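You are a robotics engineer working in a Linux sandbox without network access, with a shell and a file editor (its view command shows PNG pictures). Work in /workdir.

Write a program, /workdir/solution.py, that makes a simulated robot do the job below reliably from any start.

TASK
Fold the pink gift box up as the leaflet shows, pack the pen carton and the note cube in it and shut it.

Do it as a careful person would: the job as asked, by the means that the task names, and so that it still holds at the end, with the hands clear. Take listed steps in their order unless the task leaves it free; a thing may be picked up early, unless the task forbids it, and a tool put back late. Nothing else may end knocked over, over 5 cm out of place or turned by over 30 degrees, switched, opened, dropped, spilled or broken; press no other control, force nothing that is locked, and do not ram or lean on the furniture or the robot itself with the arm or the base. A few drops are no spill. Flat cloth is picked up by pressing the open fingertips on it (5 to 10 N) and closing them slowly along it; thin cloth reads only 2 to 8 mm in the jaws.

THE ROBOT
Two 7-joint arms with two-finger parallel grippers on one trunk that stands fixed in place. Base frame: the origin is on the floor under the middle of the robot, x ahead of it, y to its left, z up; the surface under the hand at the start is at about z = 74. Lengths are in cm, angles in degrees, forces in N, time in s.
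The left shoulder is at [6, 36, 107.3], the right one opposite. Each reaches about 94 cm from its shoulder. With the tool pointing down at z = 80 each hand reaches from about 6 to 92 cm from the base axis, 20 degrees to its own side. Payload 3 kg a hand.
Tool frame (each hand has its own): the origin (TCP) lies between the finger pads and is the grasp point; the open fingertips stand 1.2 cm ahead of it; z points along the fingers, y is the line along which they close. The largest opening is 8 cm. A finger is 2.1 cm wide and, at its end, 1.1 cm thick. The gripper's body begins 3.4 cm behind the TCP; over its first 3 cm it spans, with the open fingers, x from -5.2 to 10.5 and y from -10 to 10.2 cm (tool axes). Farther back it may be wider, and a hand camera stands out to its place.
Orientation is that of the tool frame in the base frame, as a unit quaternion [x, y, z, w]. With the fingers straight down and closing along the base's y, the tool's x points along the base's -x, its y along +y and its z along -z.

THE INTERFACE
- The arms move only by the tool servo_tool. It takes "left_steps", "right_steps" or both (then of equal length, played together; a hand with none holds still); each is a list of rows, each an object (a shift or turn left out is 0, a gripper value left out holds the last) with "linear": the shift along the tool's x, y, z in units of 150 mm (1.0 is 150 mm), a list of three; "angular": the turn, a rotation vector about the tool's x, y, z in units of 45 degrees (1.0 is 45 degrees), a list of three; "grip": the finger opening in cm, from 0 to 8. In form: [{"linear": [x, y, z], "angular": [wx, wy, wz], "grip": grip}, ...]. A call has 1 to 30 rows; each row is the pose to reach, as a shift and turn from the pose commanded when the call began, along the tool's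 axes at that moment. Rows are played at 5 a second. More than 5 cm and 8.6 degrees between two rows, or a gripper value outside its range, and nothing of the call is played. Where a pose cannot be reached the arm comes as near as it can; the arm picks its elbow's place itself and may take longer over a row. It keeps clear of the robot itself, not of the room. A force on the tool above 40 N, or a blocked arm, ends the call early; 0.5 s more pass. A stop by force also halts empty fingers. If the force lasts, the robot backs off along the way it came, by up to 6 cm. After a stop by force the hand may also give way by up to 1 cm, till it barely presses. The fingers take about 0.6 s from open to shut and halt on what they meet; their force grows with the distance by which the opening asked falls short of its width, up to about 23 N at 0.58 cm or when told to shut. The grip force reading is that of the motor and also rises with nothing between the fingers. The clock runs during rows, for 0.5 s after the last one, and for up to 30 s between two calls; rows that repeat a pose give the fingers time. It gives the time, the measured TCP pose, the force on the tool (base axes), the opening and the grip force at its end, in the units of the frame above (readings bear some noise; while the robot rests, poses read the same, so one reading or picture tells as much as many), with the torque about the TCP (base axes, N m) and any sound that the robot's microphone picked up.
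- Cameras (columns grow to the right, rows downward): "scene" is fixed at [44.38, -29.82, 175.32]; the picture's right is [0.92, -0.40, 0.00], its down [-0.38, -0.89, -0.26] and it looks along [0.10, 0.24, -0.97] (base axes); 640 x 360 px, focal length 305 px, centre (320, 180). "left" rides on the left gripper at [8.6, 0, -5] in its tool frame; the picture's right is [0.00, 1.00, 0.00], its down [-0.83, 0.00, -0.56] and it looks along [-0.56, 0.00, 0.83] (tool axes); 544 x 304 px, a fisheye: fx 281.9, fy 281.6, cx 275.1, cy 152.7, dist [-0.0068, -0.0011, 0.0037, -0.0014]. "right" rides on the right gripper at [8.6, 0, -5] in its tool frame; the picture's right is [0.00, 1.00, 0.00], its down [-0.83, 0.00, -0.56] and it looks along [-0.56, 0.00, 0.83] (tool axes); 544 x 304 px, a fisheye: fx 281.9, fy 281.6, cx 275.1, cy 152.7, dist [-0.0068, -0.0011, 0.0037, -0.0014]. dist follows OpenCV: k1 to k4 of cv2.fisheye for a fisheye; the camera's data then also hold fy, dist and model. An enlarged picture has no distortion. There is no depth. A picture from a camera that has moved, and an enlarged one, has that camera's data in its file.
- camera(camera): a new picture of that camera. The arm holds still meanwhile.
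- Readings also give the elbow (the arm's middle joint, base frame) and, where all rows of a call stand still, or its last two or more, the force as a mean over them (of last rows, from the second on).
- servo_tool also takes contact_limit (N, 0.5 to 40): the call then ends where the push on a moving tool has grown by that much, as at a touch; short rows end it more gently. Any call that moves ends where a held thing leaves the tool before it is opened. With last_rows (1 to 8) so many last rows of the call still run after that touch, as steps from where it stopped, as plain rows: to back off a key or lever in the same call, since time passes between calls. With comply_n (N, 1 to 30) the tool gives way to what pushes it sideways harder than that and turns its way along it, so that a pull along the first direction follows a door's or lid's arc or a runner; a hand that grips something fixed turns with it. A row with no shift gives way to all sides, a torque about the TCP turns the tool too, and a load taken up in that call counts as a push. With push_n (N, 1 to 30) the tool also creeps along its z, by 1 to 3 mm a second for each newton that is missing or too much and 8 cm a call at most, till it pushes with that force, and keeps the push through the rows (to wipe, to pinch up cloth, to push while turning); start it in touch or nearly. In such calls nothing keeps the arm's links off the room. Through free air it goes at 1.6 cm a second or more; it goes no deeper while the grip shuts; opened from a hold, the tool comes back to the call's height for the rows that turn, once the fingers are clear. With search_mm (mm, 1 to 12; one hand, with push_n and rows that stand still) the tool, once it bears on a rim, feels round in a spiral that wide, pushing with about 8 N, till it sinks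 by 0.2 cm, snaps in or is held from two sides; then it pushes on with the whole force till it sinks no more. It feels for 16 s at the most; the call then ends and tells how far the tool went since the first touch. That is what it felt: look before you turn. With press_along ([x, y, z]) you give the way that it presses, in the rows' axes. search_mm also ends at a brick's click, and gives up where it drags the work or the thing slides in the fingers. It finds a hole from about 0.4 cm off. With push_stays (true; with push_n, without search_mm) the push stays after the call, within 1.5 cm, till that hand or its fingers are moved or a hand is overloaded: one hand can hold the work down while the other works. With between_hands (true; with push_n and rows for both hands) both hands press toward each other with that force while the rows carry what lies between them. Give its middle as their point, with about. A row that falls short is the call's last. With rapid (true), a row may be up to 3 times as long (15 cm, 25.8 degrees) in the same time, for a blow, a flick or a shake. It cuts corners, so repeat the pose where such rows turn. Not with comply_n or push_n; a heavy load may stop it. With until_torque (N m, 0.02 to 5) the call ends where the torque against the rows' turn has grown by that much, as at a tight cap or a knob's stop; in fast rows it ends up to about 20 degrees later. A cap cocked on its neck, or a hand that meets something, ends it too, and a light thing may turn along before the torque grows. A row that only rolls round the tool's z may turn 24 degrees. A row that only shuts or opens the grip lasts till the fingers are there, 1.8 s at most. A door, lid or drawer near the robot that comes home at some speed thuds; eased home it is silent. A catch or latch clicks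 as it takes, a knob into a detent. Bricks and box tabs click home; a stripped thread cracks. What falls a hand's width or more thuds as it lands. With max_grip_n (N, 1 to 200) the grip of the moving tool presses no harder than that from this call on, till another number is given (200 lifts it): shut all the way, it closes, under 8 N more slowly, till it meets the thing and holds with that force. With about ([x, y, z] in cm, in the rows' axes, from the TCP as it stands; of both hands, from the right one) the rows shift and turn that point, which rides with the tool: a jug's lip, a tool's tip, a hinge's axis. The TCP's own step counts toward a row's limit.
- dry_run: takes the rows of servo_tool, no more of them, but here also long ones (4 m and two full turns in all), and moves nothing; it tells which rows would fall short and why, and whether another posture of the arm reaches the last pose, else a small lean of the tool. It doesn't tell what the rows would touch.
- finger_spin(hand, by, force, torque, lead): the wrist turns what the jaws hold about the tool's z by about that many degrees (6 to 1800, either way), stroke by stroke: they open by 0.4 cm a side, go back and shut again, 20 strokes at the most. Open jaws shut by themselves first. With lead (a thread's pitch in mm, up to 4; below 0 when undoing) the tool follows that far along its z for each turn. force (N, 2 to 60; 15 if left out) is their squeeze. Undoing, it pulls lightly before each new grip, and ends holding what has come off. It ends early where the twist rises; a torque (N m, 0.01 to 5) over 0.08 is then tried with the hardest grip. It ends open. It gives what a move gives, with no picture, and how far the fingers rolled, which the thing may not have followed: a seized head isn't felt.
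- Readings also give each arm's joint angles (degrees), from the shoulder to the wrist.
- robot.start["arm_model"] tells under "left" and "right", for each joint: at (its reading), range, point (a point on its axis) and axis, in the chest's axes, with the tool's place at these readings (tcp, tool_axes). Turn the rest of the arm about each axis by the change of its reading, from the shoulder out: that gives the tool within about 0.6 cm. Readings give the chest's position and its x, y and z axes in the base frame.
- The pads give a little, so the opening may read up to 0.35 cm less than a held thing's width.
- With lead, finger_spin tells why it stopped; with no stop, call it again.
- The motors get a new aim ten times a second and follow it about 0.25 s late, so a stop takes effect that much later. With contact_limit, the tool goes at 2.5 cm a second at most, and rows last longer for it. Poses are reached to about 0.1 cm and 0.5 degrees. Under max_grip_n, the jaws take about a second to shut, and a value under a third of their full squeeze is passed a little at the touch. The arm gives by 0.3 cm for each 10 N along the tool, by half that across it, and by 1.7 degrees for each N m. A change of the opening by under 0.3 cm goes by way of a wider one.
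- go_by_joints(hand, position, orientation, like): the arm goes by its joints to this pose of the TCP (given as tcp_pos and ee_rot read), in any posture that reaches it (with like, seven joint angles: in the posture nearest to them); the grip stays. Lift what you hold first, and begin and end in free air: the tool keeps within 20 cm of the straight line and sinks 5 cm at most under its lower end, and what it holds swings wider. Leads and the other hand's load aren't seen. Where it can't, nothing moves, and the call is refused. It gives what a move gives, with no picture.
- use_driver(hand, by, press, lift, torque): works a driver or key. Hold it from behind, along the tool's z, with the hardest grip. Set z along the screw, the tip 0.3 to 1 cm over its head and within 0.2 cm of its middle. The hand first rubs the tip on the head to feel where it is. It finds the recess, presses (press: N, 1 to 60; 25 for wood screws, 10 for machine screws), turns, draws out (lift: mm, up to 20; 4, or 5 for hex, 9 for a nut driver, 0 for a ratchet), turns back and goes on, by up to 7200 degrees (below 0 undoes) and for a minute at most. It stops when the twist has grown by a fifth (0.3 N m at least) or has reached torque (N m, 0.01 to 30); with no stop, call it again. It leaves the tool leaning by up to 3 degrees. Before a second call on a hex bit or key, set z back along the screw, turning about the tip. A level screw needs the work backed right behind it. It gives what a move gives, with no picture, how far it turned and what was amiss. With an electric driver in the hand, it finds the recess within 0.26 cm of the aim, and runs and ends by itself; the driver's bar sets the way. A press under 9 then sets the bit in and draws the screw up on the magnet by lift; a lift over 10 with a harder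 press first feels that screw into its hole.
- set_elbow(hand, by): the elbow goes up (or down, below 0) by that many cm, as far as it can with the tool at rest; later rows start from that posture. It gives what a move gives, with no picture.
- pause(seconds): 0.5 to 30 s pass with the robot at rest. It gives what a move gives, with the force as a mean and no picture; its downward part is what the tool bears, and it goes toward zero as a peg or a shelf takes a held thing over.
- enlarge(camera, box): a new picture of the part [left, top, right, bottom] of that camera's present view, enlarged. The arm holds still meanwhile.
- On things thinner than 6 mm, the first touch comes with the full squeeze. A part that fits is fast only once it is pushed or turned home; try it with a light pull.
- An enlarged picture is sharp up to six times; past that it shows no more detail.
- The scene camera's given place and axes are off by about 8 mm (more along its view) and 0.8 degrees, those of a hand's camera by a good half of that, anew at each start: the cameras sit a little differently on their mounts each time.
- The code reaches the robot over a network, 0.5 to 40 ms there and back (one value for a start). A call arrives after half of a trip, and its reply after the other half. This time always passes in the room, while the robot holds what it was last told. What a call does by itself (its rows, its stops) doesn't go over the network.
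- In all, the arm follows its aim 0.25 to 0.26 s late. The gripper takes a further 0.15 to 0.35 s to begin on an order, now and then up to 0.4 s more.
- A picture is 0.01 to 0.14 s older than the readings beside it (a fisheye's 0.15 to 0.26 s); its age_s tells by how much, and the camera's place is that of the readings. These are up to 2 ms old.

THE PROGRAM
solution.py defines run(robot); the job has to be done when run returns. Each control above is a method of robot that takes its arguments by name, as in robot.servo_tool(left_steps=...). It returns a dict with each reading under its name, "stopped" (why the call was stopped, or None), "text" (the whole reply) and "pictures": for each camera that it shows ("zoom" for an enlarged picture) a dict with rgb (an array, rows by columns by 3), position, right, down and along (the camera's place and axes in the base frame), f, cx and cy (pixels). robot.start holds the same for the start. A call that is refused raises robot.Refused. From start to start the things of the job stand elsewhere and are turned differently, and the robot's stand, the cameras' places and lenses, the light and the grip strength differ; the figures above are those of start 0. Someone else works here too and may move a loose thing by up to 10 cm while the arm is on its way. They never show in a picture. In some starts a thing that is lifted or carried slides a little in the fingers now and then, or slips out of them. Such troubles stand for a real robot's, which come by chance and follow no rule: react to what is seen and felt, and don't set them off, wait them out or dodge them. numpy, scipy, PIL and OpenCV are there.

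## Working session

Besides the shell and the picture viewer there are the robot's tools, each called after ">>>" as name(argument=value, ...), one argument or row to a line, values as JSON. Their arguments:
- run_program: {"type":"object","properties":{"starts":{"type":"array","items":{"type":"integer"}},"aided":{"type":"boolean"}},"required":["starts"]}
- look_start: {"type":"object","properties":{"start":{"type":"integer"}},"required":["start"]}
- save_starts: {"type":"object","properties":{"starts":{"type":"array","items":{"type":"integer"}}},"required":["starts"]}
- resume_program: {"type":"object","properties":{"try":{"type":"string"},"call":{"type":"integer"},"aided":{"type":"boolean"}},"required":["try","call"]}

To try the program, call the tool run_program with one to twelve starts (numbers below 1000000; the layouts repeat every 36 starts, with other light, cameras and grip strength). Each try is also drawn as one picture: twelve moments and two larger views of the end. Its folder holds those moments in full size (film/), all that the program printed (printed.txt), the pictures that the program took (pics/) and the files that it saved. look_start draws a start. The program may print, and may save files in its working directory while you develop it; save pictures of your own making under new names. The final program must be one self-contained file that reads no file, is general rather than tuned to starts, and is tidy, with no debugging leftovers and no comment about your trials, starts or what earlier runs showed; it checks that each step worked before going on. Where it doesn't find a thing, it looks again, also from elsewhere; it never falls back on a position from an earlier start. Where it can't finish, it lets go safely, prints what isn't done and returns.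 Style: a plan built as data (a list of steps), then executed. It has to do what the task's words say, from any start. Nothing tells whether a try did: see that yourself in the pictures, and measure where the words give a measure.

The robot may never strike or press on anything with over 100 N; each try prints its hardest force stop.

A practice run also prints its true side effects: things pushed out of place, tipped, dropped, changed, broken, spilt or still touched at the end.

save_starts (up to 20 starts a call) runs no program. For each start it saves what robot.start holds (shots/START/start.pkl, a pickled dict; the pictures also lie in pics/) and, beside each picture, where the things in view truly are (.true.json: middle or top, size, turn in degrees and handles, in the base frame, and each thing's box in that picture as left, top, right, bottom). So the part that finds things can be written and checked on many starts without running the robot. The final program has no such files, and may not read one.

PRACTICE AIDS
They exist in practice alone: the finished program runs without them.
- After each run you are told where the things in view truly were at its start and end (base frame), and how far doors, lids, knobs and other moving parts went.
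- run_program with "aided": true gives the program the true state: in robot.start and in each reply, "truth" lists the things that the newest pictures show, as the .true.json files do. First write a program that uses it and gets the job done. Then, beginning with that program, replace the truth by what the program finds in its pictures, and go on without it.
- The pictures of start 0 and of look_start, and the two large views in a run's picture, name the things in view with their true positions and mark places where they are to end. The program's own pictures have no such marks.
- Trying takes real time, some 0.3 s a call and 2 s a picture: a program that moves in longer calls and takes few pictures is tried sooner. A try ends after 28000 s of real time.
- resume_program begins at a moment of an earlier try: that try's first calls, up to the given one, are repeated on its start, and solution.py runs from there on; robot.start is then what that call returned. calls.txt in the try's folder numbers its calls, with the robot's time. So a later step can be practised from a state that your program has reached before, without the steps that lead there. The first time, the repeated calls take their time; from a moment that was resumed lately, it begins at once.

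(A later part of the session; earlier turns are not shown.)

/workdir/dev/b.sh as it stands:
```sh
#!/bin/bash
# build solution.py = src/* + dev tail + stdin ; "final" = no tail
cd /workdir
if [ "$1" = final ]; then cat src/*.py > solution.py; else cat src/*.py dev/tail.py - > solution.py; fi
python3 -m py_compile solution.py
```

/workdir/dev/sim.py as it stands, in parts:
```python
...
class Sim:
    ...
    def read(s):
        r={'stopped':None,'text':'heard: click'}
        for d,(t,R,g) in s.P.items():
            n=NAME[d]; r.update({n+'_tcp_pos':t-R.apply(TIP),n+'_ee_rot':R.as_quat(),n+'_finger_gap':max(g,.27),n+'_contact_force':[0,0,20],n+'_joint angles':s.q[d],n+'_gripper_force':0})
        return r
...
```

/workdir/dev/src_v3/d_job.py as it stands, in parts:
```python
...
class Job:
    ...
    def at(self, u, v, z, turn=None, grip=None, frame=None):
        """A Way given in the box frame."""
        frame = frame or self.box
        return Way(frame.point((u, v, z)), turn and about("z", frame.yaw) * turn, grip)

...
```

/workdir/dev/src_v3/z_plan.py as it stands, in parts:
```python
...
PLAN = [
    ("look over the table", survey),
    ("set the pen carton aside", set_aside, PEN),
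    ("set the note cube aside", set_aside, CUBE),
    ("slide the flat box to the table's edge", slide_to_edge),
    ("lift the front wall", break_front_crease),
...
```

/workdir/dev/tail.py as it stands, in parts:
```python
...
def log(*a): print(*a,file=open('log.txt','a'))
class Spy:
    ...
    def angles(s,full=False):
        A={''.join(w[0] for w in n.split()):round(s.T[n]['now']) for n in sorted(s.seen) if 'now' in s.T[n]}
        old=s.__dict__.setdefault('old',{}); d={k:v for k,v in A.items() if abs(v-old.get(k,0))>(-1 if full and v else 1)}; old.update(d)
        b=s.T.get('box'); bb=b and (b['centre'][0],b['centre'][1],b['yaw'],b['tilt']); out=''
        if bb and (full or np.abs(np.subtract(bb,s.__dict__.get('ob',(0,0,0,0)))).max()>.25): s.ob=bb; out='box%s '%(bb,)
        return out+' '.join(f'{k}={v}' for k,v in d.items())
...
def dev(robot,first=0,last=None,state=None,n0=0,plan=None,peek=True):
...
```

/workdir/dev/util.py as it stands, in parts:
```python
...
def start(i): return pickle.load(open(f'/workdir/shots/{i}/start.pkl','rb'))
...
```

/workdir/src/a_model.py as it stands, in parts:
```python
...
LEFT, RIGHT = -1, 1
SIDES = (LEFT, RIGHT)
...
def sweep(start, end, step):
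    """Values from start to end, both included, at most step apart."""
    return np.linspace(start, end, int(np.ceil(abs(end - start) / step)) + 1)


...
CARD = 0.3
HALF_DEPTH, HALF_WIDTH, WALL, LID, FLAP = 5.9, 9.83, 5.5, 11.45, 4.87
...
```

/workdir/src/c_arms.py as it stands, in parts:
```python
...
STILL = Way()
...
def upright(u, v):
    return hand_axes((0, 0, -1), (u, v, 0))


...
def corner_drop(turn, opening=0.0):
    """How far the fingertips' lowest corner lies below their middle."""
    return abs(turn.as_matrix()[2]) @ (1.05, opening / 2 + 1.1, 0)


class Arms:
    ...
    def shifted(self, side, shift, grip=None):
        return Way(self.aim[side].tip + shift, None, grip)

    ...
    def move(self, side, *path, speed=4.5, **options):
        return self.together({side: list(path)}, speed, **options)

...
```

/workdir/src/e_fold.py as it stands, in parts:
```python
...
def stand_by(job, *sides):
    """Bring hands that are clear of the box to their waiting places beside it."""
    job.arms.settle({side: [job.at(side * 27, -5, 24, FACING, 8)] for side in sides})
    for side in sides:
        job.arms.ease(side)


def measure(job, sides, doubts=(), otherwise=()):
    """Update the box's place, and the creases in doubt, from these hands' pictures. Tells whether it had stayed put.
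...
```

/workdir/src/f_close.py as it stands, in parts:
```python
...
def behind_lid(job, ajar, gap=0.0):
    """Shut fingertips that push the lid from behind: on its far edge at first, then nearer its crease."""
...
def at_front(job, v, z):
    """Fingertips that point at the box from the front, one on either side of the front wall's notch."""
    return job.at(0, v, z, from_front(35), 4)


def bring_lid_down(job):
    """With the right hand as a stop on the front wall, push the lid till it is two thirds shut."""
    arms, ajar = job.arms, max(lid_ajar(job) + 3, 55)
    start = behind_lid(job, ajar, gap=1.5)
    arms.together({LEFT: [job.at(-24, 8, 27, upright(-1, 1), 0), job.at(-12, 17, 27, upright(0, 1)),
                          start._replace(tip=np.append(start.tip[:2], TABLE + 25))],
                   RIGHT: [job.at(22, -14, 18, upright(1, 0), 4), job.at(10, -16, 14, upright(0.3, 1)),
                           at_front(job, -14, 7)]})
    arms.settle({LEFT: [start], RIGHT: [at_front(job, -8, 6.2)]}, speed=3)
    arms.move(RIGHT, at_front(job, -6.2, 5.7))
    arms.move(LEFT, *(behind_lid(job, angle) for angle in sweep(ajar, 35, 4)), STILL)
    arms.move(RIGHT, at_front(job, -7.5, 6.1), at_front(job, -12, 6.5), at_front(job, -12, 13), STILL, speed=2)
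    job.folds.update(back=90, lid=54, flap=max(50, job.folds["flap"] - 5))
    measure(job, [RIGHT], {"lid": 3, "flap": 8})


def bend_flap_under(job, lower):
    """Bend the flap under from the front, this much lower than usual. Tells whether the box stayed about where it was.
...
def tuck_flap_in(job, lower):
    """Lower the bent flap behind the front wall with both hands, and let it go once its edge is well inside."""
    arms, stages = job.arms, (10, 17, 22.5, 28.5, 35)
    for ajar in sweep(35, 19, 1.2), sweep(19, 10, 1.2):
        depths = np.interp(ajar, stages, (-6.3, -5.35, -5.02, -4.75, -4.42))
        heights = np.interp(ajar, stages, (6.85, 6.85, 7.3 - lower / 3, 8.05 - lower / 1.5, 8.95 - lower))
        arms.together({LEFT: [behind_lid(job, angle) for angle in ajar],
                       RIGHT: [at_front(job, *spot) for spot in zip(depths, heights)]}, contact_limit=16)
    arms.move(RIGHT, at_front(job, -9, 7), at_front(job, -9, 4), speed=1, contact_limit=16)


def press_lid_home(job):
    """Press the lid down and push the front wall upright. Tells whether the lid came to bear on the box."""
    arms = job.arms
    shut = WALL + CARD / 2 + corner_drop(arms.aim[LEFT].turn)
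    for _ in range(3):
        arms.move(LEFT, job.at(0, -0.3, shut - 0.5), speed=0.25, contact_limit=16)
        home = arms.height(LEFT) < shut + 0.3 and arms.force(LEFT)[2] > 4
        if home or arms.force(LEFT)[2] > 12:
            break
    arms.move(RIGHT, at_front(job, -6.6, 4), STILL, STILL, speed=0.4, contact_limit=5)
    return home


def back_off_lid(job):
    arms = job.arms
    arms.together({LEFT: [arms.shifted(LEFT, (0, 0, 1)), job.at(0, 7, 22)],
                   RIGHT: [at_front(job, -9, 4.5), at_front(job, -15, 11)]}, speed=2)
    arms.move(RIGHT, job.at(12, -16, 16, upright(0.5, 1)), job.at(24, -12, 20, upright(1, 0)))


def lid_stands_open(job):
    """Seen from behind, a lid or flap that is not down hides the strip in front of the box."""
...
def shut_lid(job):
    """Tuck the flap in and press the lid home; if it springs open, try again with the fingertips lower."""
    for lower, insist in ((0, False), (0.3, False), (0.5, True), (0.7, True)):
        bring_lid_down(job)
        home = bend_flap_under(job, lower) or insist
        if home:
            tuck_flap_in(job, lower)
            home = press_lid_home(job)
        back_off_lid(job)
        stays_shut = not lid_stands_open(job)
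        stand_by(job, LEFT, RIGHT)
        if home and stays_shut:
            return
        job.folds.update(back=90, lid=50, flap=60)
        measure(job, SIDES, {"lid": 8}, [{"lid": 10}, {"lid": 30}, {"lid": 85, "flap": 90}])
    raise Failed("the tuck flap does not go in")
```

```bash
cd /workdir; python3 - <<'P'
def sub(f,a,b):
    s=open(f).read(); assert s.count(a)==1,(f,a,s.count(a)); open(f,'w').write(s.replace(a,b))
f='src/f_close.py'
sub(f,'''flap=max(50, job.folds["flap"] - 5))''','flap=54)')
sub(f,'''    arms.move(RIGHT, at_front(job, -9, 7), at_front(job, -9, 4), speed=1, contact_limit=16)
''','''    arms.move(RIGHT, at_front(job, -9, 7), speed=1)
''')
sub(f,'''    shut = WALL + CARD / 2 + corner_drop(arms.aim[LEFT].turn)
''','''    shut = WALL + CARD / 2 + corner_drop(arms.aim[LEFT].turn)
    arms.move(RIGHT, at_front(job, -9, 4), speed=1, contact_limit=8)
''')
sub(f,'''        home = bend_flap_under(job, lower) or insist
        if home:
            tuck_flap_in(job, lower)
            home = press_lid_home(job)
''','''        tucked = job.folds["lid"] > 64 and job.folds["flap"] > 72
        if not tucked and (bend_flap_under(job, lower) or insist):
            tuck_flap_in(job, lower)
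            tucked = True
        home = tucked and press_lid_home(job)
''')
P
cat > dev/exp2.py <<'P'
K={}
_pu=pick_up
def pick_up(job,item,roll,lean=0.0,off=0.0):
    if off and K.get(item.name) is not None:
        off=K.pop(item.name); log('! INJECT',item.name,off)
    return _pu(job,item,roll,lean,off)
_lp=let_pen_down
def let_pen_down(job,u,v,lean):
    r=_lp(job,u,v,lean)
    if r and K.get('off'):
        d=K.pop('off'); log('! INJECT off',d); job.arms.move(LEFT,job.arms.shifted(LEFT,(0,-d,0.15)),STILL,speed=0.5)
    return r
def _again(job):
    back_off_lid(job); job.arms.move(LEFT, job.at(-16, 4, 27, upright(-1, 1), 8)); stand_by(job, LEFT, RIGHT)
    job.folds.update(back=90, lid=50, flap=60)
    measure(job, SIDES, {"lid": 8}, [{"lid": 30}])
def exp(job):
    arms=job.arms
    bring_lid_down(job); bend_flap_under(job,0)
    arms.move(RIGHT,at_front(job,-11,9),speed=1); arms.move(RIGHT,at_front(job,-13,5))
    arms.move(LEFT,*(behind_lid(job,a) for a in sweep(35,10,3)))
    arms.move(LEFT, job.at(0, -0.3, 5.5), speed=0.25, contact_limit=16); log('    STATE forced',SPY.angles(True))
    arms.move(LEFT, job.at(0, 3, 12)); _again(job)
    for lower in K['lowers']:
        log('  TRY',lower)
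        bring_lid_down(job); log('    STATE down',SPY.angles(True))
        if not (job.folds["lid"] > 64 and job.folds["flap"] > 72):
            bend_flap_under(job,lower); log('    STATE bent',SPY.angles(True))
            tuck_flap_in(job,lower); log('    STATE tucked',SPY.angles(True))
        home=press_lid_home(job); back_off_lid(job); shut=not lid_stands_open(job); stand_by(job,LEFT,RIGHT)
        if home and shut: return
        job.folds.update(back=90, lid=50, flap=60)
        measure(job, SIDES, {"lid": 8}, [{"lid": 10}, {"lid": 30}, {"lid": 85, "flap": 90}])
def run(robot):
    k=int(abs(robot.start['left_tcp_pos'][0])*100+abs(robot.start['right_tcp_pos'][1])*100+robot.start['pictures']['scene']['position'][0]*1000)
    K['pen carton']=[-3.2,4.5,None][k%3]; K['off']=[1.0,-1.0][k//3%2]; K['note cube']=[2.0,-0.6,None][k//6%3]
    V=[0.3,0.6,0.9]; j=k//18%3; K['lowers']=V[j:]+V[:j]; log('! K',K)
    dev(robot,peek=False,plan=PLAN[:-1]+[('shut the lid',exp)])
P
dev/b.sh < dev/exp2.py
```

```text
(no output)
```

>>> run_program(
  starts=[72,73,74,75,78,80,85,86,87],
  aided=true,
)

```text
start 72: the program ran to its end; ended at 920 s after 443 calls; force stops 0; side effects: none; picture: runs/100_start72/film.png
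truly, at the start (base frame, cm): pink gift box middle [61.7, -3.5, 74.1], turned -118.0 degrees; pen carton middle [63.6, 27.4, 74.8], turned -48.0 degrees; pink gift box inside top [62.0, -3.7, 74.3], turned -118.0 degrees; note cube middle [65.5, -44.6, 75.2], turned 3.0 degrees; pink gift box left front ear middle [59.9, 11.2, 74.1], turned to -0.0 degrees (shut 90.0, open 0.0); pink gift box left outer wall middle [67.7, 7.6, 74.1], turned to -0.0 degrees (shut 90.0, open 0.0); pink gift box left wall top middle [69.1, 10.3, 74.1], turned to 0.0 degrees (shut 90.0, open 0.0); pink gift box right inner wall middle [52.8, -20.0, 74.1], turned to 0.0 degrees (shut 90.0, open 0.0); pink gift box left inner wall middle [70.6, 13.0, 74.1], turned to 0.0 degrees (shut 90.0, open 0.0); pink gift box right wall top middle [54.2, -17.3, 74.1], turned to 0.0 degrees (shut 90.0, open 0.0); pink gift box front wall middle [54.1, 0.6, 74.1], turned to 0.0 degrees (shut 90.0, open 0.0); pink gift box right back ear middle [63.4, -18.2, 74.1], turned to 0.0 degrees (shut 90.0, open 0.0); pink gift box right outer wall middle [55.7, -14.6, 74.1], turned to -0.0 degrees (shut 90.0, open 0.0); pink gift box right lid wing middle [71.8, -21.1, 74.1], turned to 0.0 degrees (shut 90.0, open 0.0); pink gift box right front ear middle [48.4, -10.1, 74.1], turned to -0.0 degrees (shut 90.0, open 0.0); pink gift box left back ear middle [74.9, 3.1, 74.1], turned to 0.0 degrees (shut 90.0, open 0.0)
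truly, at the end (base frame, cm): pen carton middle [54.9, -0.1, 75.1], turned -88.0 degrees; pink gift box left wall top middle [57.3, 8.6, 79.7], turned to 81.3 degrees (shut 90.0, open 0.0); pink gift box right wall top middle [57.7, -10.4, 79.7], turned to 80.5 degrees (shut 90.0, open 0.0); pink gift box left lid wing middle [57.0, 7.6, 78.6], turned to 96.5 degrees (shut 90.0, open 0.0); pink gift box right lid wing middle [57.3, -9.5, 78.6], turned to 94.0 degrees (shut 90.0, open 0.0); pink gift box left outer wall middle [57.3, 8.9, 76.9], turned to 89.6 degrees (shut 90.0, open 0.0); pink gift box right outer wall middle [57.7, -10.8, 76.9], turned to 89.6 degrees (shut 90.0, open 0.0); pink gift box right inner wall middle [57.7, -10.0, 77.1], turned to 98.6 degrees (shut 90.0, open 0.0); pink gift box lid middle [57.6, -0.9, 80.5], turned to 79.9 degrees (shut 90.0, open 0.0); pink gift box tuck flap middle [51.9, -1.0, 79.0], turned to 97.8 degrees (shut 90.0, open 0.0); pink gift box front wall middle [51.6, -1.0, 76.9], turned to 89.2 degrees (shut 90.0, open 0.0); pink gift box back wall middle [63.3, -0.8, 76.9], turned to 91.4 degrees (shut 90.0, open 0.0); crayon box middle [69.1, 58.5, 79.7], turned -84.0 degrees; header sign middle [68.5, -62.5, 78.8], turned 0.0 degrees; hook ticket middle [80.6, 50.0, 77.0], turned -90.0 degrees; sign holder middle [68.5, -62.5, 75.0], turned -90.0 degrees
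truly, parts that move: pink gift box left front ear turns from 90 (shut) to 0 (open) degrees: -0 at the start, -7.1 to 121.7 on the way, 89.5 at the end; pink gift box left outer wall turns from 90 (shut) to 0 (open) degrees: -0 at the start, -0 to 90.3 on the way, 89.6 at the end; pink gift box left wall top turns from 90 (shut) to 0 (open) degrees: 0 at the start, -0.1 to 98.5 on the way, 81.3 at the end; pink gift box right inner wall turns from 90 (shut) to 0 (open) degrees: 0 at the start, 0 to 108.4 on the way, 98.6 at the end; pink gift box left inner wall turns from 90 (shut) to 0 (open) degrees: 0 at the start, 0 to 109 on the way, 97.9 at the end; pink gift box right wall top turns from 90 (shut) to 0 (open) degrees: 0 at the start, -0.3 to 99.2 on the way, 80.5 at the end; pink gift box front wall turns from 90 (shut) to 0 (open) degrees: 0 at the start, 0 to 139.7 on the way, 89.2 at the end; pink gift box right back ear turns from 90 (shut) to 0 (open) degrees: 0 at the start, -3.9 to 136 on the way, 89.5 at the end

start 73: the program ran to its end; ended at 956 s after 462 calls; force stops 1, the hardest at 40 N; side effects: none; picture: runs/100_start73/film.png
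truly, at the start (base frame, cm): pink gift box middle [61.4, 15.4, 74.1], turned -133.0 degrees; pen carton middle [57.4, 44.2, 74.8], turned -43.0 degrees; pink gift box inside top [61.7, 15.2, 74.3], turned -133.0 degrees; note cube middle [56.7, -11.3, 75.2], turned 112.0 degrees; pink gift box left front ear middle [63.4, 30.1, 74.1], turned to -0.0 degrees (shut 90.0, open 0.0); pink gift box front wall middle [55.1, 21.3, 74.1], turned to 0.0 degrees (shut 90.0, open 0.0); pink gift box right lid wing middle [66.9, -4.1, 74.1], turned to 0.0 degrees (shut 90.0, open 0.0); pink gift box left outer wall middle [70.0, 24.7, 74.1], turned to -0.0 degrees (shut 90.0, open 0.0); pink gift box left wall top middle [72.1, 27.0, 74.1], turned to 0.0 degrees (shut 90.0, open 0.0); pink gift box left inner wall middle [74.1, 29.2, 74.1], turned to 0.0 degrees (shut 90.0, open 0.0); pink gift box right back ear middle [59.5, 0.8, 74.1], turned to 0.0 degrees (shut 90.0, open 0.0); pink gift box tuck flap middle [80.0, -1.7, 74.1], turned to -0.0 degrees (shut 90.0, open 0.0); pink gift box right front ear middle [47.0, 12.3, 74.1], turned to -0.0 degrees (shut 90.0, open 0.0); pink gift box lid middle [74.1, 3.8, 74.1], turned to -0.0 degrees (shut 90.0, open 0.0); pink gift box left back ear middle [75.9, 18.6, 74.1], turned to 0.0 degrees (shut 90.0, open 0.0); pink gift box right inner wall middle [48.8, 1.7, 74.1], turned to 0.0 degrees (shut 90.0, open 0.0)
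truly, at the end (base frame, cm): pink gift box middle [61.4, 3.9, 74.1], turned -90.0 degrees; pen carton middle [58.8, 5.2, 75.1], turned 91.0 degrees; pink gift box inside top [61.8, 3.9, 74.3], turned -90.0 degrees; note cube middle [64.2, 4.1, 75.5], turned 90.0 degrees; pink gift box left lid wing middle [61.4, 12.4, 81.8], turned to 95.1 degrees (shut 90.0, open 0.0); pink gift box right lid wing middle [61.2, -4.6, 81.8], turned to 94.3 degrees (shut 90.0, open 0.0); pink gift box left wall top middle [61.4, 13.4, 79.7], turned to 81.2 degrees (shut 90.0, open 0.0); pink gift box right wall top middle [61.3, -5.6, 79.7], turned to 80.8 degrees (shut 90.0, open 0.0); pink gift box left outer wall middle [61.4, 13.8, 76.9], turned to 89.6 degrees (shut 90.0, open 0.0); pink gift box right outer wall middle [61.3, -5.9, 76.9], turned to 89.6 degrees (shut 90.0, open 0.0); pink gift box left inner wall middle [61.4, 13.1, 77.1], turned to 98.0 degrees (shut 90.0, open 0.0); pink gift box right inner wall middle [61.3, -5.2, 77.1], turned to 98.4 degrees (shut 90.0, open 0.0); pink gift box tuck flap middle [56.0, 4.0, 86.1], turned to 57.8 degrees (shut 90.0, open 0.0); pink gift box lid middle [62.7, 3.9, 83.3], turned to 49.3 degrees (shut 90.0, open 0.0); header sign middle [63.5, -47.5, 78.8], turned 0.0 degrees; pink gift box front wall middle [55.4, 4.0, 76.9], turned to 88.1 degrees (shut 90.0, open 0.0)
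truly, parts that move: pink gift box left front ear turns from 90 (shut) to 0 (open) degrees: -0 at the start, -4.9 to 118.5 on the way, 89.5 at the end; pink gift box front wall turns from 90 (shut) to 0 (open) degrees: 0 at the start, 0 to 138.1 on the way, 88.1 at the end; pink gift box right lid wing turns from 90 (shut) to 0 (open) degrees: 0 at the start, -1.2 to 172 on the way, 94.3 at the end; pink gift box left outer wall turns from 90 (shut) to 0 (open) degrees: -0 at the start, -0 to 89.9 on the way, 89.6 at the end; pink gift box left wall top turns from 90 (shut) to 0 (open) degrees: 0 at the start, -0.1 to 98.5 on the way, 81.2 at the end; pink gift box left inner wall turns from 90 (shut) to 0 (open) degrees: 0 at the start, 0 to 109 on the way, 98 at the end; pink gift box right back ear turns from 90 (shut) to 0 (open) degrees: 0 at the start, -4 to 137.3 on the way, 89.5 at the end; pink gift box tuck flap turns from 90 (shut) to 0 (open) degrees: -0 at the start, -0 to 112.7 on the way, 57.8 at the end

start 74: the program ran to its end; ended at 988 s after 475 calls; force stops 0; side effects: none; picture: runs/100_start74/film.png
truly, at the start (base frame, cm): pink gift box middle [60.8, -9.7, 74.1], turned -23.0 degrees; pen carton middle [59.5, 21.8, 74.8], turned 34.0 degrees; pink gift box inside top [60.9, -9.4, 74.3], turned -23.0 degrees; note cube middle [47.5, -47.9, 75.2], turned 109.0 degrees; pink gift box right front ear middle [68.7, -22.2, 74.1], turned to -0.0 degrees (shut 90.0, open 0.0); pink gift box front wall middle [57.5, -17.7, 74.1], turned to 0.0 degrees (shut 90.0, open 0.0); pink gift box left inner wall middle [43.5, -2.5, 74.1], turned to 0.0 degrees (shut 90.0, open 0.0); pink gift box left wall top middle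 [46.3, -3.7, 74.1], turned to 0.0 degrees (shut 90.0, open 0.0); pink gift box right outer wall middle [72.4, -14.6, 74.1], turned to -0.0 degrees (shut 90.0, open 0.0); pink gift box left front ear middle [46.3, -12.9, 74.1], turned to -0.0 degrees (shut 90.0, open 0.0); pink gift box left back ear middle [52.9, 2.8, 74.1], turned to 0.0 degrees (shut 90.0, open 0.0); pink gift box right wall top middle [75.3, -15.8, 74.1], turned to 0.0 degrees (shut 90.0, open 0.0); pink gift box left outer wall middle [49.1, -4.9, 74.1], turned to -0.0 degrees (shut 90.0, open 0.0); pink gift box right inner wall middle [78.0, -16.9, 74.1], turned to 0.0 degrees (shut 90.0, open 0.0); pink gift box left lid wing middle [57.5, 10.4, 74.1], turned to 0.0 degrees (shut 90.0, open 0.0); header sign middle [58.5, -62.5, 78.8], turned 0.0 degrees
truly, at the end (base frame, cm): pink gift box middle [60.1, -0.6, 74.1], turned -89.0 degrees; pen carton middle [57.0, 0.5, 75.1], turned -87.0 degrees; pink gift box inside top [60.5, -0.5, 74.3], turned -89.0 degrees; note cube middle [62.5, -0.5, 75.5], turned 93.0 degrees; pink gift box right lid wing middle [60.1, -9.1, 81.8], turned to 95.2 degrees (shut 90.0, open 0.0); pink gift box left lid wing middle [59.9, 8.0, 81.8], turned to 95.3 degrees (shut 90.0, open 0.0); pink gift box right wall top middle [60.2, -10.1, 79.7], turned to 80.9 degrees (shut 90.0, open 0.0); pink gift box left wall top middle [60.0, 9.0, 79.7], turned to 80.9 degrees (shut 90.0, open 0.0); pink gift box right outer wall middle [60.2, -10.4, 76.9], turned to 89.6 degrees (shut 90.0, open 0.0); pink gift box left outer wall middle [60.0, 9.3, 76.9], turned to 89.6 degrees (shut 90.0, open 0.0); pink gift box right inner wall middle [60.2, -9.7, 77.1], turned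 to 98.3 degrees (shut 90.0, open 0.0); pink gift box left inner wall middle [60.0, 8.6, 77.1], turned to 98.3 degrees (shut 90.0, open 0.0); pink gift box tuck flap middle [54.6, -0.6, 86.1], turned to 56.2 degrees (shut 90.0, open 0.0); pink gift box lid middle [61.4, -0.5, 83.3], turned to 49.7 degrees (shut 90.0, open 0.0); pink gift box front wall middle [54.1, -0.6, 76.9], turned to 87.9 degrees (shut 90.0, open 0.0); hook ticket middle [70.6, 50.0, 77.0], turned -90.0 degrees
truly, parts that move: pink gift box right front ear turns from 90 (shut) to 0 (open) degrees: -0 at the start, -6.7 to 135.9 on the way, 89.5 at the end; pink gift box front wall turns from 90 (shut) to 0 (open) degrees: 0 at the start, -0.1 to 139.3 on the way, 87.9 at the end; pink gift box left inner wall turns from 90 (shut) to 0 (open) degrees: 0 at the start, 0 to 110.3 on the way, 98.3 at the end; pink gift box left wall top turns from 90 (shut) to 0 (open) degrees: 0 at the start, 0 to 98.7 on the way, 80.9 at the end; pink gift box right outer wall turns from 90 (shut) to 0 (open) degrees: -0 at the start, -0.1 to 90.4 on the way, 89.6 at the end; pink gift box left front ear turns from 90 (shut) to 0 (open) degrees: -0 at the start, -6.7 to 124.2 on the way, 89.5 at the end; pink gift box left back ear turns from 90 (shut) to 0 (open) degrees: 0 at the start, -1.1 to 109.1 on the way, 89.5 at the end; pink gift box right wall top turns from 90 (shut) to 0 (open) degrees: 0 at the start, -0.3 to 99.1 on the way, 80.9 at the end

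start 75: the program ran to its end; ended at 1009 s after 482 calls; force stops 0; side effects: none; picture: runs/100_start75/film.png
truly, at the start (base frame, cm): pink gift box middle [65.2, 25.0, 74.1], turned 176.0 degrees; pen carton middle [59.5, 45.7, 74.8], turned -177.0 degrees; pink gift box inside top [65.2, 24.6, 74.3], turned 176.0 degrees; note cube middle [51.1, -14.9, 75.2], turned 163.0 degrees; pink gift box tuck flap middle [63.6, -0.3, 74.1], turned to -0.0 degrees (shut 90.0, open 0.0); pink gift box lid middle [64.1, 7.9, 74.1], turned to -0.0 degrees (shut 90.0, open 0.0); pink gift box right lid wing middle [53.4, 8.4, 74.1], turned to 0.0 degrees (shut 90.0, open 0.0); pink gift box left lid wing middle [74.8, 7.1, 74.1], turned to 0.0 degrees (shut 90.0, open 0.0); pink gift box right inner wall middle [46.5, 26.1, 74.1], turned to -0.0 degrees (shut 90.0, open 0.0); pink gift box back wall middle [64.7, 16.3, 74.1], turned to -0.0 degrees (shut 90.0, open 0.0); pink gift box right wall top middle [49.5, 25.9, 74.1], turned to -0.0 degrees (shut 90.0, open 0.0); pink gift box right front ear middle [53.7, 34.2, 74.1], turned to -0.0 degrees (shut 90.0, open 0.0); pink gift box right outer wall middle [52.6, 25.7, 74.1], turned to -0.0 degrees (shut 90.0, open 0.0); pink gift box right back ear middle [52.6, 17.2, 74.1], turned to 0.0 degrees (shut 90.0, open 0.0); pink gift box left back ear middle [76.7, 15.7, 74.1], turned to 0.0 degrees (shut 90.0, open 0.0); pink gift box front wall middle [65.7, 33.6, 74.1], turned to 0.0 degrees (shut 90.0, open 0.0)
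truly, at the end (base frame, cm): pen carton middle [64.2, 8.8, 75.1], turned 91.0 degrees; pink gift box inside top [66.9, 9.6, 74.3], turned -88.0 degrees; note cube middle [69.5, 9.7, 75.5], turned -178.0 degrees; pink gift box right lid wing middle [66.6, 1.0, 81.4], turned to 93.0 degrees (shut 90.0, open 0.0); pink gift box left lid wing middle [66.0, 18.2, 81.4], turned to 93.4 degrees (shut 90.0, open 0.0); pink gift box right wall top middle [66.9, 0.1, 79.7], turned to 82.0 degrees (shut 90.0, open 0.0); pink gift box left wall top middle [66.2, 19.1, 79.7], turned to 80.7 degrees (shut 90.0, open 0.0); pink gift box right outer wall middle [66.9, -0.2, 76.9], turned to 89.6 degrees (shut 90.0, open 0.0); pink gift box left outer wall middle [66.2, 19.5, 76.9], turned to 89.6 degrees (shut 90.0, open 0.0); pink gift box tuck flap middle [60.5, 9.4, 85.7], turned to 47.6 degrees (shut 90.0, open 0.0); header sign middle [63.5, -42.5, 78.8], turned 0.0 degrees; pink gift box lid middle [67.6, 9.7, 82.9], turned to 53.6 degrees (shut 90.0, open 0.0); sign holder middle [63.5, -42.5, 75.0], turned -90.0 degrees; pink gift box front wall middle [60.7, 9.4, 76.9], turned to 91.4 degrees (shut 90.0, open 0.0); square bagged notepad middle [61.5, -54.0, 79.6], turned -90.0 degrees; square bagged notepad middle [65.5, -54.0, 79.6], turned -90.0 degrees
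truly, parts that move: pink gift box tuck flap turns from 90 (shut) to 0 (open) degrees: -0 at the start, -0 to 109.2 on the way, 47.6 at the end; pink gift box lid turns from 90 (shut) to 0 (open) degrees: -0 at the start, -69.9 to 86.7 on the way, 53.6 at the end; pink gift box right lid wing turns from 90 (shut) to 0 (open) degrees: 0 at the start, 0 to 172 on the way, 93 at the end; pink gift box left lid wing turns from 90 (shut) to 0 (open) degrees: 0 at the start, 0 to 172 on the way, 93.4 at the end; pink gift box right inner wall turns from 90 (shut) to 0 (open) degrees: -0 at the start, -0 to 108.2 on the way, 97.2 at the end; pink gift box back wall turns from 90 (shut) to 0 (open) degrees: -0 at the start, -0 to 137 on the way, 91.4 at the end; pink gift box right wall top turns from 90 (shut) to 0 (open) degrees: -0 at the start, -0.2 to 99.3 on the way, 82 at the end; pink gift box right front ear turns from 90 (shut) to 0 (open) degrees: -0 at the start, -3 to 137.7 on the way, 89.5 at the end

start 78: the program ran to its end; ended at 367 s after 173 calls; force stops 0; side effects: desk set flap is still touched; desk set left roll is still touched; desk set left inner is still touched; picture: runs/100_start78/film.png
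truly, at the start (base frame, cm): pink gift box middle [59.6, 8.4, 74.1], turned -146.0 degrees; pen carton middle [57.2, 38.4, 74.8], turned -153.0 degrees; pink gift box inside top [59.8, 8.1, 74.3], turned -146.0 degrees; note cube middle [48.2, -17.0, 75.2], turned -139.0 degrees; pink gift box right lid wing middle [60.4, -11.9, 74.1], turned to 0.0 degrees (shut 90.0, open 0.0); pink gift box tuck flap middle [73.8, -12.5, 74.1], turned to -0.0 degrees (shut 90.0, open 0.0); pink gift box lid middle [69.2, -5.8, 74.1], turned to -0.0 degrees (shut 90.0, open 0.0); pink gift box right back ear middle [54.4, -5.4, 74.1], turned to 0.0 degrees (shut 90.0, open 0.0); pink gift box back wall middle [64.4, 1.3, 74.1], turned to -0.0 degrees (shut 90.0, open 0.0); pink gift box left lid wing middle [78.1, 0.1, 74.1], turned to 0.0 degrees (shut 90.0, open 0.0); pink gift box front wall middle [54.7, 15.6, 74.1], turned to 0.0 degrees (shut 90.0, open 0.0); header sign middle [58.5, -47.5, 78.8], turned 0.0 degrees; pink gift box left front ear middle [64.8, 22.3, 74.1], turned to -0.0 degrees (shut 90.0, open 0.0); pink gift box right outer wall middle [49.1, 1.3, 74.1], turned to -0.0 degrees (shut 90.0, open 0.0); pink gift box right wall top middle [46.6, -0.4, 74.1], turned to 0.0 degrees (shut 90.0, open 0.0); pink gift box right inner wall middle [44.1, -2.1, 74.1], turned to 0.0 degrees (shut 90.0, open 0.0)
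truly, at the end (base frame, cm): pink gift box middle [54.8, 4.9, 74.1], turned -91.0 degrees; pen carton middle [56.6, 42.9, 74.8], turned -180.0 degrees; pink gift box inside top [55.2, 4.9, 74.3], turned -91.0 degrees; pink gift box left inner wall middle [54.9, 13.2, 77.4], turned to 90.3 degrees (shut 90.0, open 0.0); pink gift box left outer wall middle [54.9, 14.8, 76.9], turned to 88.3 degrees (shut 90.0, open 0.0); pink gift box left front ear middle [51.5, 14.5, 76.9], turned to 89.3 degrees (shut 90.0, open 0.0); pink gift box left wall top middle [54.9, 14.5, 79.8], turned to 70.0 degrees (shut 90.0, open 0.0); pink gift box left back ear middle [58.2, 14.3, 76.7], turned to 89.5 degrees (shut 90.0, open 0.0); pink gift box tuck flap middle [59.6, 4.8, 93.5], turned to 1.4 degrees (shut 90.0, open 0.0); pink gift box front wall middle [48.7, 5.0, 76.9], turned to 86.2 degrees (shut 90.0, open 0.0); pink gift box right lid wing middle [60.0, -5.9, 85.5], turned to 0.2 degrees (shut 90.0, open 0.0); pink gift box left lid wing middle [60.4, 15.5, 85.5], turned to -0.6 degrees (shut 90.0, open 0.0); pink gift box back wall middle [60.6, 4.8, 76.9], turned to 91.5 degrees (shut 90.0, open 0.0); pink gift box lid middle [60.2, 4.8, 85.4], turned to 1.9 degrees (shut 90.0, open 0.0); pink gift box right back ear middle [60.4, -7.3, 76.8], turned to -0.9 degrees (shut 90.0, open 0.0); pink gift box right front ear middle [48.4, -7.1, 76.8], turned to -0.9 degrees (shut 90.0, open 0.0)
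truly, parts that move: pink gift box right lid wing turns from 90 (shut) to 0 (open) degrees: 0 at the start, 0 to 0.2 on the way, 0.2 at the end; pink gift box tuck flap turns from 90 (shut) to 0 (open) degrees: -0 at the start, -0 to 2.2 on the way, 1.4 at the end; pink gift box lid turns from 90 (shut) to 0 (open) degrees: -0 at the start, -0.3 to 14.3 on the way, 1.9 at the end; pink gift box right back ear turns from 90 (shut) to 0 (open) degrees: 0 at the start, -4.7 to 0.2 on the way, -0.9 at the end; pink gift box back wall turns from 90 (shut) to 0 (open) degrees: -0 at the start, -0 to 137.7 on the way, 91.5 at the end; pink gift box left lid wing turns from 90 (shut) to 0 (open) degrees: 0 at the start, -0.6 to 1 on the way, -0.6 at the end; pink gift box front wall turns from 90 (shut) to 0 (open) degrees: 0 at the start, 0 to 141.8 on the way, 86.2 at the end; pink gift box left front ear turns from 90 (shut) to 0 (open) degrees: -0 at the start, -11.6 to 113.3 on the way, 89.3 at the end
FAILED lock the left side the tabs do not click home

start 80: the program ran to its end; ended at 1017 s after 481 calls; force stops 0; side effects: none; picture: runs/100_start80/film.png
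truly, at the start (base frame, cm): pink gift box middle [44.5, 6.1, 74.1], turned -93.0 degrees; pen carton middle [66.5, 27.7, 74.8], turned -132.0 degrees; pink gift box inside top [44.9, 6.1, 74.3], turned -93.0 degrees; note cube middle [40.2, -30.6, 75.2], turned 105.0 degrees; pink gift box left lid wing middle [62.3, 15.9, 74.1], turned to 0.0 degrees (shut 90.0, open 0.0); pink gift box left back ear middle [53.6, 17.7, 74.1], turned to 0.0 degrees (shut 90.0, open 0.0); pink gift box right inner wall middle [43.6, -12.6, 74.1], turned to 0.0 degrees (shut 90.0, open 0.0); pink gift box left inner wall middle [45.5, 24.8, 74.1], turned to 0.0 degrees (shut 90.0, open 0.0); pink gift box left wall top middle [45.3, 21.8, 74.1], turned to 0.0 degrees (shut 90.0, open 0.0); pink gift box right wall top middle [43.7, -9.6, 74.1], turned to 0.0 degrees (shut 90.0, open 0.0); pink gift box left outer wall middle [45.2, 18.7, 74.1], turned to -0.0 degrees (shut 90.0, open 0.0); pink gift box right back ear middle [52.4, -6.4, 74.1], turned to 0.0 degrees (shut 90.0, open 0.0); pink gift box right outer wall middle [43.9, -6.5, 74.1], turned to -0.0 degrees (shut 90.0, open 0.0); pink gift box lid middle [61.7, 5.2, 74.1], turned to -0.0 degrees (shut 90.0, open 0.0); pink gift box back wall middle [53.2, 5.7, 74.1], turned to -0.0 degrees (shut 90.0, open 0.0); pink gift box right lid wing middle [61.3, -5.5, 74.1], turned to 0.0 degrees (shut 90.0, open 0.0)
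truly, at the end (base frame, cm): pink gift box middle [54.1, 0.0, 74.1], turned -90.0 degrees; pen carton middle [52.1, -0.4, 75.1], turned 90.0 degrees; pink gift box right wall top middle [54.0, -9.5, 79.7], turned to 81.0 degrees (shut 90.0, open 0.0); pink gift box left wall top middle [54.1, 9.5, 79.7], turned to 81.3 degrees (shut 90.0, open 0.0); pink gift box left lid wing middle [53.7, 8.6, 78.6], turned to 93.5 degrees (shut 90.0, open 0.0); pink gift box right lid wing middle [53.7, -8.4, 78.6], turned to 100.1 degrees (shut 90.0, open 0.0); pink gift box right outer wall middle [54.0, -9.9, 76.9], turned to 89.6 degrees (shut 90.0, open 0.0); pink gift box left outer wall middle [54.1, 9.8, 76.9], turned to 89.6 degrees (shut 90.0, open 0.0); pink gift box right inner wall middle [54.0, -9.1, 77.1], turned to 98.1 degrees (shut 90.0, open 0.0); pink gift box left inner wall middle [54.1, 9.1, 77.1], turned to 97.9 degrees (shut 90.0, open 0.0); pink gift box lid middle [54.1, 0.0, 80.5], turned to 79.6 degrees (shut 90.0, open 0.0); pink gift box tuck flap middle [48.5, 0.0, 79.0], turned to 97.9 degrees (shut 90.0, open 0.0); pink gift box front wall middle [48.1, 0.0, 76.9], turned to 89.0 degrees (shut 90.0, open 0.0); pink gift box back wall middle [59.9, 0.0, 76.9], turned to 91.4 degrees (shut 90.0, open 0.0); header sign middle [53.5, -57.5, 78.8], turned 0.0 degrees; hook ticket middle [65.6, 55.0, 77.0], turned -90.0 degrees
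truly, parts that move: pink gift box left lid wing turns from 90 (shut) to 0 (open) degrees: 0 at the start, 0 to 172 on the way, 93.5 at the end; pink gift box left back ear turns from 90 (shut) to 0 (open) degrees: 0 at the start, -1.1 to 106.9 on the way, 89.5 at the end; pink gift box right inner wall turns from 90 (shut) to 0 (open) degrees: 0 at the start, 0 to 110.2 on the way, 98.1 at the end; pink gift box left inner wall turns from 90 (shut) to 0 (open) degrees: 0 at the start, 0 to 109.5 on the way, 97.9 at the end; pink gift box left wall top turns from 90 (shut) to 0 (open) degrees: 0 at the start, 0 to 98.7 on the way, 81.3 at the end; pink gift box right wall top turns from 90 (shut) to 0 (open) degrees: 0 at the start, -0.3 to 99.1 on the way, 81 at the end; pink gift box left outer wall turns from 90 (shut) to 0 (open) degrees: -0 at the start, -0 to 90.4 on the way, 89.6 at the end; pink gift box right back ear turns from 90 (shut) to 0 (open) degrees: 0 at the start, -4.3 to 136.7 on the way, 89.5 at the end

start 85: the program ran to its end; ended at 989 s after 483 calls; force stops 0; side effects: none; picture: runs/100_start85/film.png
truly, at the start (base frame, cm): pink gift box middle [56.1, 6.7, 74.1], turned -79.0 degrees; pen carton middle [70.1, 36.8, 74.8], turned 115.0 degrees; pink gift box inside top [56.4, 6.8, 74.3], turned -79.0 degrees; note cube middle [57.2, -26.5, 75.2], turned -35.0 degrees; pink gift box left inner wall middle [52.5, 25.1, 74.1], turned to 0.0 degrees (shut 90.0, open 0.0); pink gift box right inner wall middle [59.6, -11.6, 74.1], turned to 0.0 degrees (shut 90.0, open 0.0); pink gift box left wall top middle [53.0, 22.1, 74.1], turned to 0.0 degrees (shut 90.0, open 0.0); pink gift box right wall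 top middle [59.1, -8.7, 74.1], turned to 0.0 degrees (shut 90.0, open 0.0); pink gift box left back ear middle [62.1, 20.2, 74.1], turned to 0.0 degrees (shut 90.0, open 0.0); pink gift box left outer wall middle [53.6, 19.1, 74.1], turned to -0.0 degrees (shut 90.0, open 0.0); pink gift box right outer wall middle [58.5, -5.6, 74.1], turned to -0.0 degrees (shut 90.0, open 0.0); pink gift box right back ear middle [66.7, -3.5, 74.1], turned to 0.0 degrees (shut 90.0, open 0.0); pink gift box left lid wing middle [71.0, 20.6, 74.1], turned to 0.0 degrees (shut 90.0, open 0.0); pink gift box right front ear middle [50.0, -6.8, 74.1], turned to -0.0 degrees (shut 90.0, open 0.0); pink gift box left front ear middle [45.4, 17.0, 74.1], turned to -0.0 degrees (shut 90.0, open 0.0); pink gift box right lid wing middle [75.1, -0.5, 74.1], turned to 0.0 degrees (shut 90.0, open 0.0)
truly, at the end (base frame, cm): pen carton middle [51.5, -0.5, 75.1], turned 91.0 degrees; pink gift box right wall top middle [53.7, -9.4, 79.7], turned to 82.6 degrees (shut 90.0, open 0.0); pink gift box left wall top middle [53.1, 9.6, 79.7], turned to 82.1 degrees (shut 90.0, open 0.0); pink gift box right lid wing middle [53.3, -8.4, 78.6], turned to 96.8 degrees (shut 90.0, open 0.0); pink gift box left lid wing middle [52.8, 8.6, 78.6], turned to 94.0 degrees (shut 90.0, open 0.0); pink gift box right outer wall middle [53.7, -9.7, 76.9], turned to 89.5 degrees (shut 90.0, open 0.0); pink gift box left outer wall middle [53.1, 9.9, 76.9], turned to 89.5 degrees (shut 90.0, open 0.0); pink gift box right inner wall middle [53.7, -9.0, 77.0], turned to 96.6 degrees (shut 90.0, open 0.0); pink gift box left inner wall middle [53.1, 9.2, 77.0], turned to 97.0 degrees (shut 90.0, open 0.0);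 pink gift box lid middle [53.5, 0.1, 80.6], turned to 79.5 degrees (shut 90.0, open 0.0); pink gift box tuck flap middle [47.8, -0.1, 79.1], turned to 98.0 degrees (shut 90.0, open 0.0); header sign middle [58.5, -52.5, 78.8], turned 0.0 degrees; pink gift box front wall middle [47.5, -0.1, 76.9], turned to 89.0 degrees (shut 90.0, open 0.0); sign holder middle [58.5, -52.5, 75.0], turned -90.0 degrees; pink gift box back wall middle [59.3, 0.3, 76.9], turned to 91.4 degrees (shut 90.0, open 0.0); square bagged notepad middle [56.5, -64.0, 79.6], turned -90.0 degrees
truly, parts that move: pink gift box left inner wall turns from 90 (shut) to 0 (open) degrees: 0 at the start, 0 to 110.4 on the way, 97 at the end; pink gift box right inner wall turns from 90 (shut) to 0 (open) degrees: 0 at the start, 0 to 107.6 on the way, 96.6 at the end; pink gift box left wall top turns from 90 (shut) to 0 (open) degrees: 0 at the start, -0.2 to 98.8 on the way, 82.1 at the end; pink gift box right wall top turns from 90 (shut) to 0 (open) degrees: 0 at the start, -0.2 to 99.2 on the way, 82.6 at the end; pink gift box left back ear turns from 90 (shut) to 0 (open) degrees: 0 at the start, -2.6 to 113.1 on the way, 89.5 at the end; pink gift box left outer wall turns from 90 (shut) to 0 (open) degrees: -0 at the start, -0.5 to 90.1 on the way, 89.5 at the end; pink gift box right outer wall turns from 90 (shut) to 0 (open) degrees: -0 at the start, -0 to 90.4 on the way, 89.5 at the end; pink gift box right back ear turns from 90 (shut) to 0 (open) degrees: 0 at the start, -3.6 to 135.6 on the way, 89.5 at the end

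start 86: the program ran to its end; ended at 961 s after 457 calls; force stops 1, the hardest at 40 N; side effects: none; picture: runs/100_start86/film.png
truly, at the start (base frame, cm): pink gift box middle [47.5, 0.1, 74.1], turned -84.0 degrees; pen carton middle [59.0, 25.3, 74.8], turned 1.0 degrees; pink gift box inside top [47.9, 0.1, 74.3], turned -84.0 degrees; note cube middle [49.9, -31.0, 75.2], turned 36.0 degrees; pink gift box left back ear middle [54.8, 12.9, 74.1], turned to 0.0 degrees (shut 90.0, open 0.0); pink gift box left lid wing middle [63.7, 12.4, 74.1], turned to 0.0 degrees (shut 90.0, open 0.0); pink gift box left inner wall middle [45.7, 18.7, 74.1], turned to 0.0 degrees (shut 90.0, open 0.0); pink gift box left wall top middle [46.0, 15.7, 74.1], turned to 0.0 degrees (shut 90.0, open 0.0); pink gift box left outer wall middle [46.3, 12.6, 74.1], turned to -0.0 degrees (shut 90.0, open 0.0); pink gift box lid middle [64.6, 1.7, 74.1], turned to -0.0 degrees (shut 90.0, open 0.0); pink gift box back wall middle [56.2, 0.9, 74.1], turned to -0.0 degrees (shut 90.0, open 0.0); pink gift box right inner wall middle [49.4, -18.6, 74.1], turned to 0.0 degrees (shut 90.0, open 0.0); pink gift box tuck flap middle [72.7, 2.5, 74.1], turned to -0.0 degrees (shut 90.0, open 0.0); pink gift box right back ear middle [57.2, -11.1, 74.1], turned to 0.0 degrees (shut 90.0, open 0.0); pink gift box left front ear middle [37.9, 11.3, 74.1], turned to -0.0 degrees (shut 90.0, open 0.0); pink gift box right wall top middle [49.1, -15.6, 74.1], turned to 0.0 degrees (shut 90.0, open 0.0)
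truly, at the end (base frame, cm): pink gift box middle [62.9, -1.1, 74.1], turned -92.0 degrees; pen carton middle [60.0, -1.5, 75.1], turned -92.0 degrees; pink gift box inside top [63.3, -1.1, 74.3], turned -92.0 degrees; note cube middle [65.7, -1.1, 75.5], turned -2.0 degrees; pink gift box right lid wing middle [62.4, -9.6, 81.4], turned to 94.4 degrees (shut 90.0, open 0.0); pink gift box left lid wing middle [62.9, 7.5, 81.4], turned to 94.0 degrees (shut 90.0, open 0.0); pink gift box right wall top middle [62.6, -10.6, 79.7], turned to 80.8 degrees (shut 90.0, open 0.0); pink gift box left wall top middle [63.2, 8.4, 79.7], turned to 80.7 degrees (shut 90.0, open 0.0); pink gift box right outer wall middle [62.6, -10.9, 76.9], turned to 89.6 degrees (shut 90.0, open 0.0); pink gift box left outer wall middle [63.2, 8.8, 76.9], turned to 89.6 degrees (shut 90.0, open 0.0); pink gift box right inner wall middle [62.6, -10.2, 77.1], turned to 98.3 degrees (shut 90.0, open 0.0); pink gift box tuck flap middle [56.9, -0.9, 86.0], turned to 41.7 degrees (shut 90.0, open 0.0); pink gift box lid middle [64.0, -1.1, 83.0], turned to 53.4 degrees (shut 90.0, open 0.0); pink gift box front wall middle [57.0, -0.9, 76.9], turned to 89.5 degrees (shut 90.0, open 0.0); header sign middle [53.5, -57.5, 78.8], turned 0.0 degrees; hook ticket middle [65.6, 55.0, 77.0], turned -90.0 degrees
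truly, parts that move: pink gift box left back ear turns from 90 (shut) to 0 (open) degrees: 0 at the start, -1.4 to 111.9 on the way, 89.5 at the end; pink gift box left lid wing turns from 90 (shut) to 0 (open) degrees: 0 at the start, 0 to 172 on the way, 94 at the end; pink gift box left inner wall turns from 90 (shut) to 0 (open) degrees: 0 at the start, 0 to 110.8 on the way, 98.5 at the end; pink gift box left wall top turns from 90 (shut) to 0 (open) degrees: 0 at the start, 0 to 98.4 on the way, 80.7 at the end; pink gift box left outer wall turns from 90 (shut) to 0 (open) degrees: -0 at the start, -0 to 90 on the way, 89.6 at the end; pink gift box lid turns from 90 (shut) to 0 (open) degrees: -0 at the start, -72 to 86.3 on the way, 53.4 at the end; pink gift box back wall turns from 90 (shut) to 0 (open) degrees: -0 at the start, -0 to 137.8 on the way, 91.4 at the end; pink gift box right inner wall turns from 90 (shut) to 0 (open) degrees: 0 at the start, 0 to 110.4 on the way, 98.3 at the end

start 87: the program ran to its end; ended at 941 s after 457 calls; force stops 1, the hardest at 40 N; side effects: none; picture: runs/100_start87/film.png
truly, at the start (base frame, cm): pink gift box middle [54.7, 2.2, 74.1], turned -70.0 degrees; pen carton middle [52.6, 32.2, 74.8], turned 158.0 degrees; pink gift box inside top [55.1, 2.4, 74.3], turned -70.0 degrees; note cube middle [43.8, -20.5, 75.2], turned 89.0 degrees; pink gift box right inner wall middle [61.3, -15.3, 74.1], turned to 0.0 degrees (shut 90.0, open 0.0); pink gift box left inner wall middle [48.2, 19.8, 74.1], turned to 0.0 degrees (shut 90.0, open 0.0); pink gift box right wall top middle [60.2, -12.5, 74.1], turned to 0.0 degrees (shut 90.0, open 0.0); pink gift box right outer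 wall middle [59.1, -9.6, 74.1], turned to -0.0 degrees (shut 90.0, open 0.0); pink gift box left wall top middle [49.3, 16.9, 74.1], turned to 0.0 degrees (shut 90.0, open 0.0); pink gift box right back ear middle [66.9, -6.1, 74.1], turned to 0.0 degrees (shut 90.0, open 0.0); pink gift box left back ear middle [58.5, 16.5, 74.1], turned to 0.0 degrees (shut 90.0, open 0.0); pink gift box left outer wall middle [50.4, 14.1, 74.1], turned to -0.0 degrees (shut 90.0, open 0.0); pink gift box right front ear middle [51.0, -12.1, 74.1], turned to -0.0 degrees (shut 90.0, open 0.0); pink gift box left lid wing middle [67.2, 18.3, 74.1], turned to 0.0 degrees (shut 90.0, open 0.0); pink gift box right lid wing middle [74.7, -1.8, 74.1], turned to 0.0 degrees (shut 90.0, open 0.0); pink gift box left front ear middle [42.6, 10.6, 74.1], turned to -0.0 degrees (shut 90.0, open 0.0)
truly, at the end (base frame, cm): pink gift box middle [67.0, 0.4, 74.1], turned -89.0 degrees; pen carton middle [64.3, -0.2, 75.1], turned -91.0 degrees; pink gift box inside top [67.4, 0.4, 74.3], turned -89.0 degrees; note cube middle [70.0, 0.5, 75.5], turned 91.0 degrees; pink gift box left lid wing middle [66.6, 8.9, 81.4], turned to 94.7 degrees (shut 90.0, open 0.0); pink gift box right lid wing middle [67.0, -8.1, 81.4], turned to 95.9 degrees (shut 90.0, open 0.0); pink gift box left wall top middle [66.8, 9.9, 79.7], turned to 81.1 degrees (shut 90.0, open 0.0); pink gift box right wall top middle [67.2, -9.1, 79.7], turned to 81.2 degrees (shut 90.0, open 0.0); pink gift box left outer wall middle [66.8, 10.3, 76.9], turned to 89.6 degrees (shut 90.0, open 0.0); pink gift box right outer wall middle [67.2, -9.4, 76.9], turned to 89.6 degrees (shut 90.0, open 0.0); pink gift box tuck flap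 middle [61.1, 0.3, 85.4], turned to 55.9 degrees (shut 90.0, open 0.0); pink gift box lid middle [68.1, 0.4, 83.0], turned to 53.4 degrees (shut 90.0, open 0.0); header sign middle [58.5, -52.5, 78.8], turned 0.0 degrees; pink gift box front wall middle [61.1, 0.3, 76.9], turned to 91.2 degrees (shut 90.0, open 0.0); sign holder middle [58.5, -52.5, 75.0], turned -90.0 degrees; leaflet middle [91.3, -48.4, 87.3], turned -74.0 degrees
truly, parts that move: pink gift box right inner wall turns from 90 (shut) to 0 (open) degrees: 0 at the start, 0 to 108 on the way, 98 at the end; pink gift box left inner wall turns from 90 (shut) to 0 (open) degrees: 0 at the start, 0 to 110.2 on the way, 98 at the end; pink gift box right wall top turns from 90 (shut) to 0 (open) degrees: 0 at the start, -0.3 to 99.2 on the way, 81.2 at the end; pink gift box right outer wall turns from 90 (shut) to 0 (open) degrees: -0 at the start, -0.1 to 90.4 on the way, 89.6 at the end; pink gift box left wall top turns from 90 (shut) to 0 (open) degrees: 0 at the start, 0 to 98.7 on the way, 81.1 at the end; pink gift box right back ear turns from 90 (shut) to 0 (open) degrees: 0 at the start, -4.1 to 137.5 on the way, 89.5 at the end; pink gift box left back ear turns from 90 (shut) to 0 (open) degrees: 0 at the start, -1.2 to 107 on the way, 89.5 at the end; pink gift box left outer wall turns from 90 (shut) to 0 (open) degrees: -0 at the start, -0 to 90 on the way, 89.6 at the end
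```

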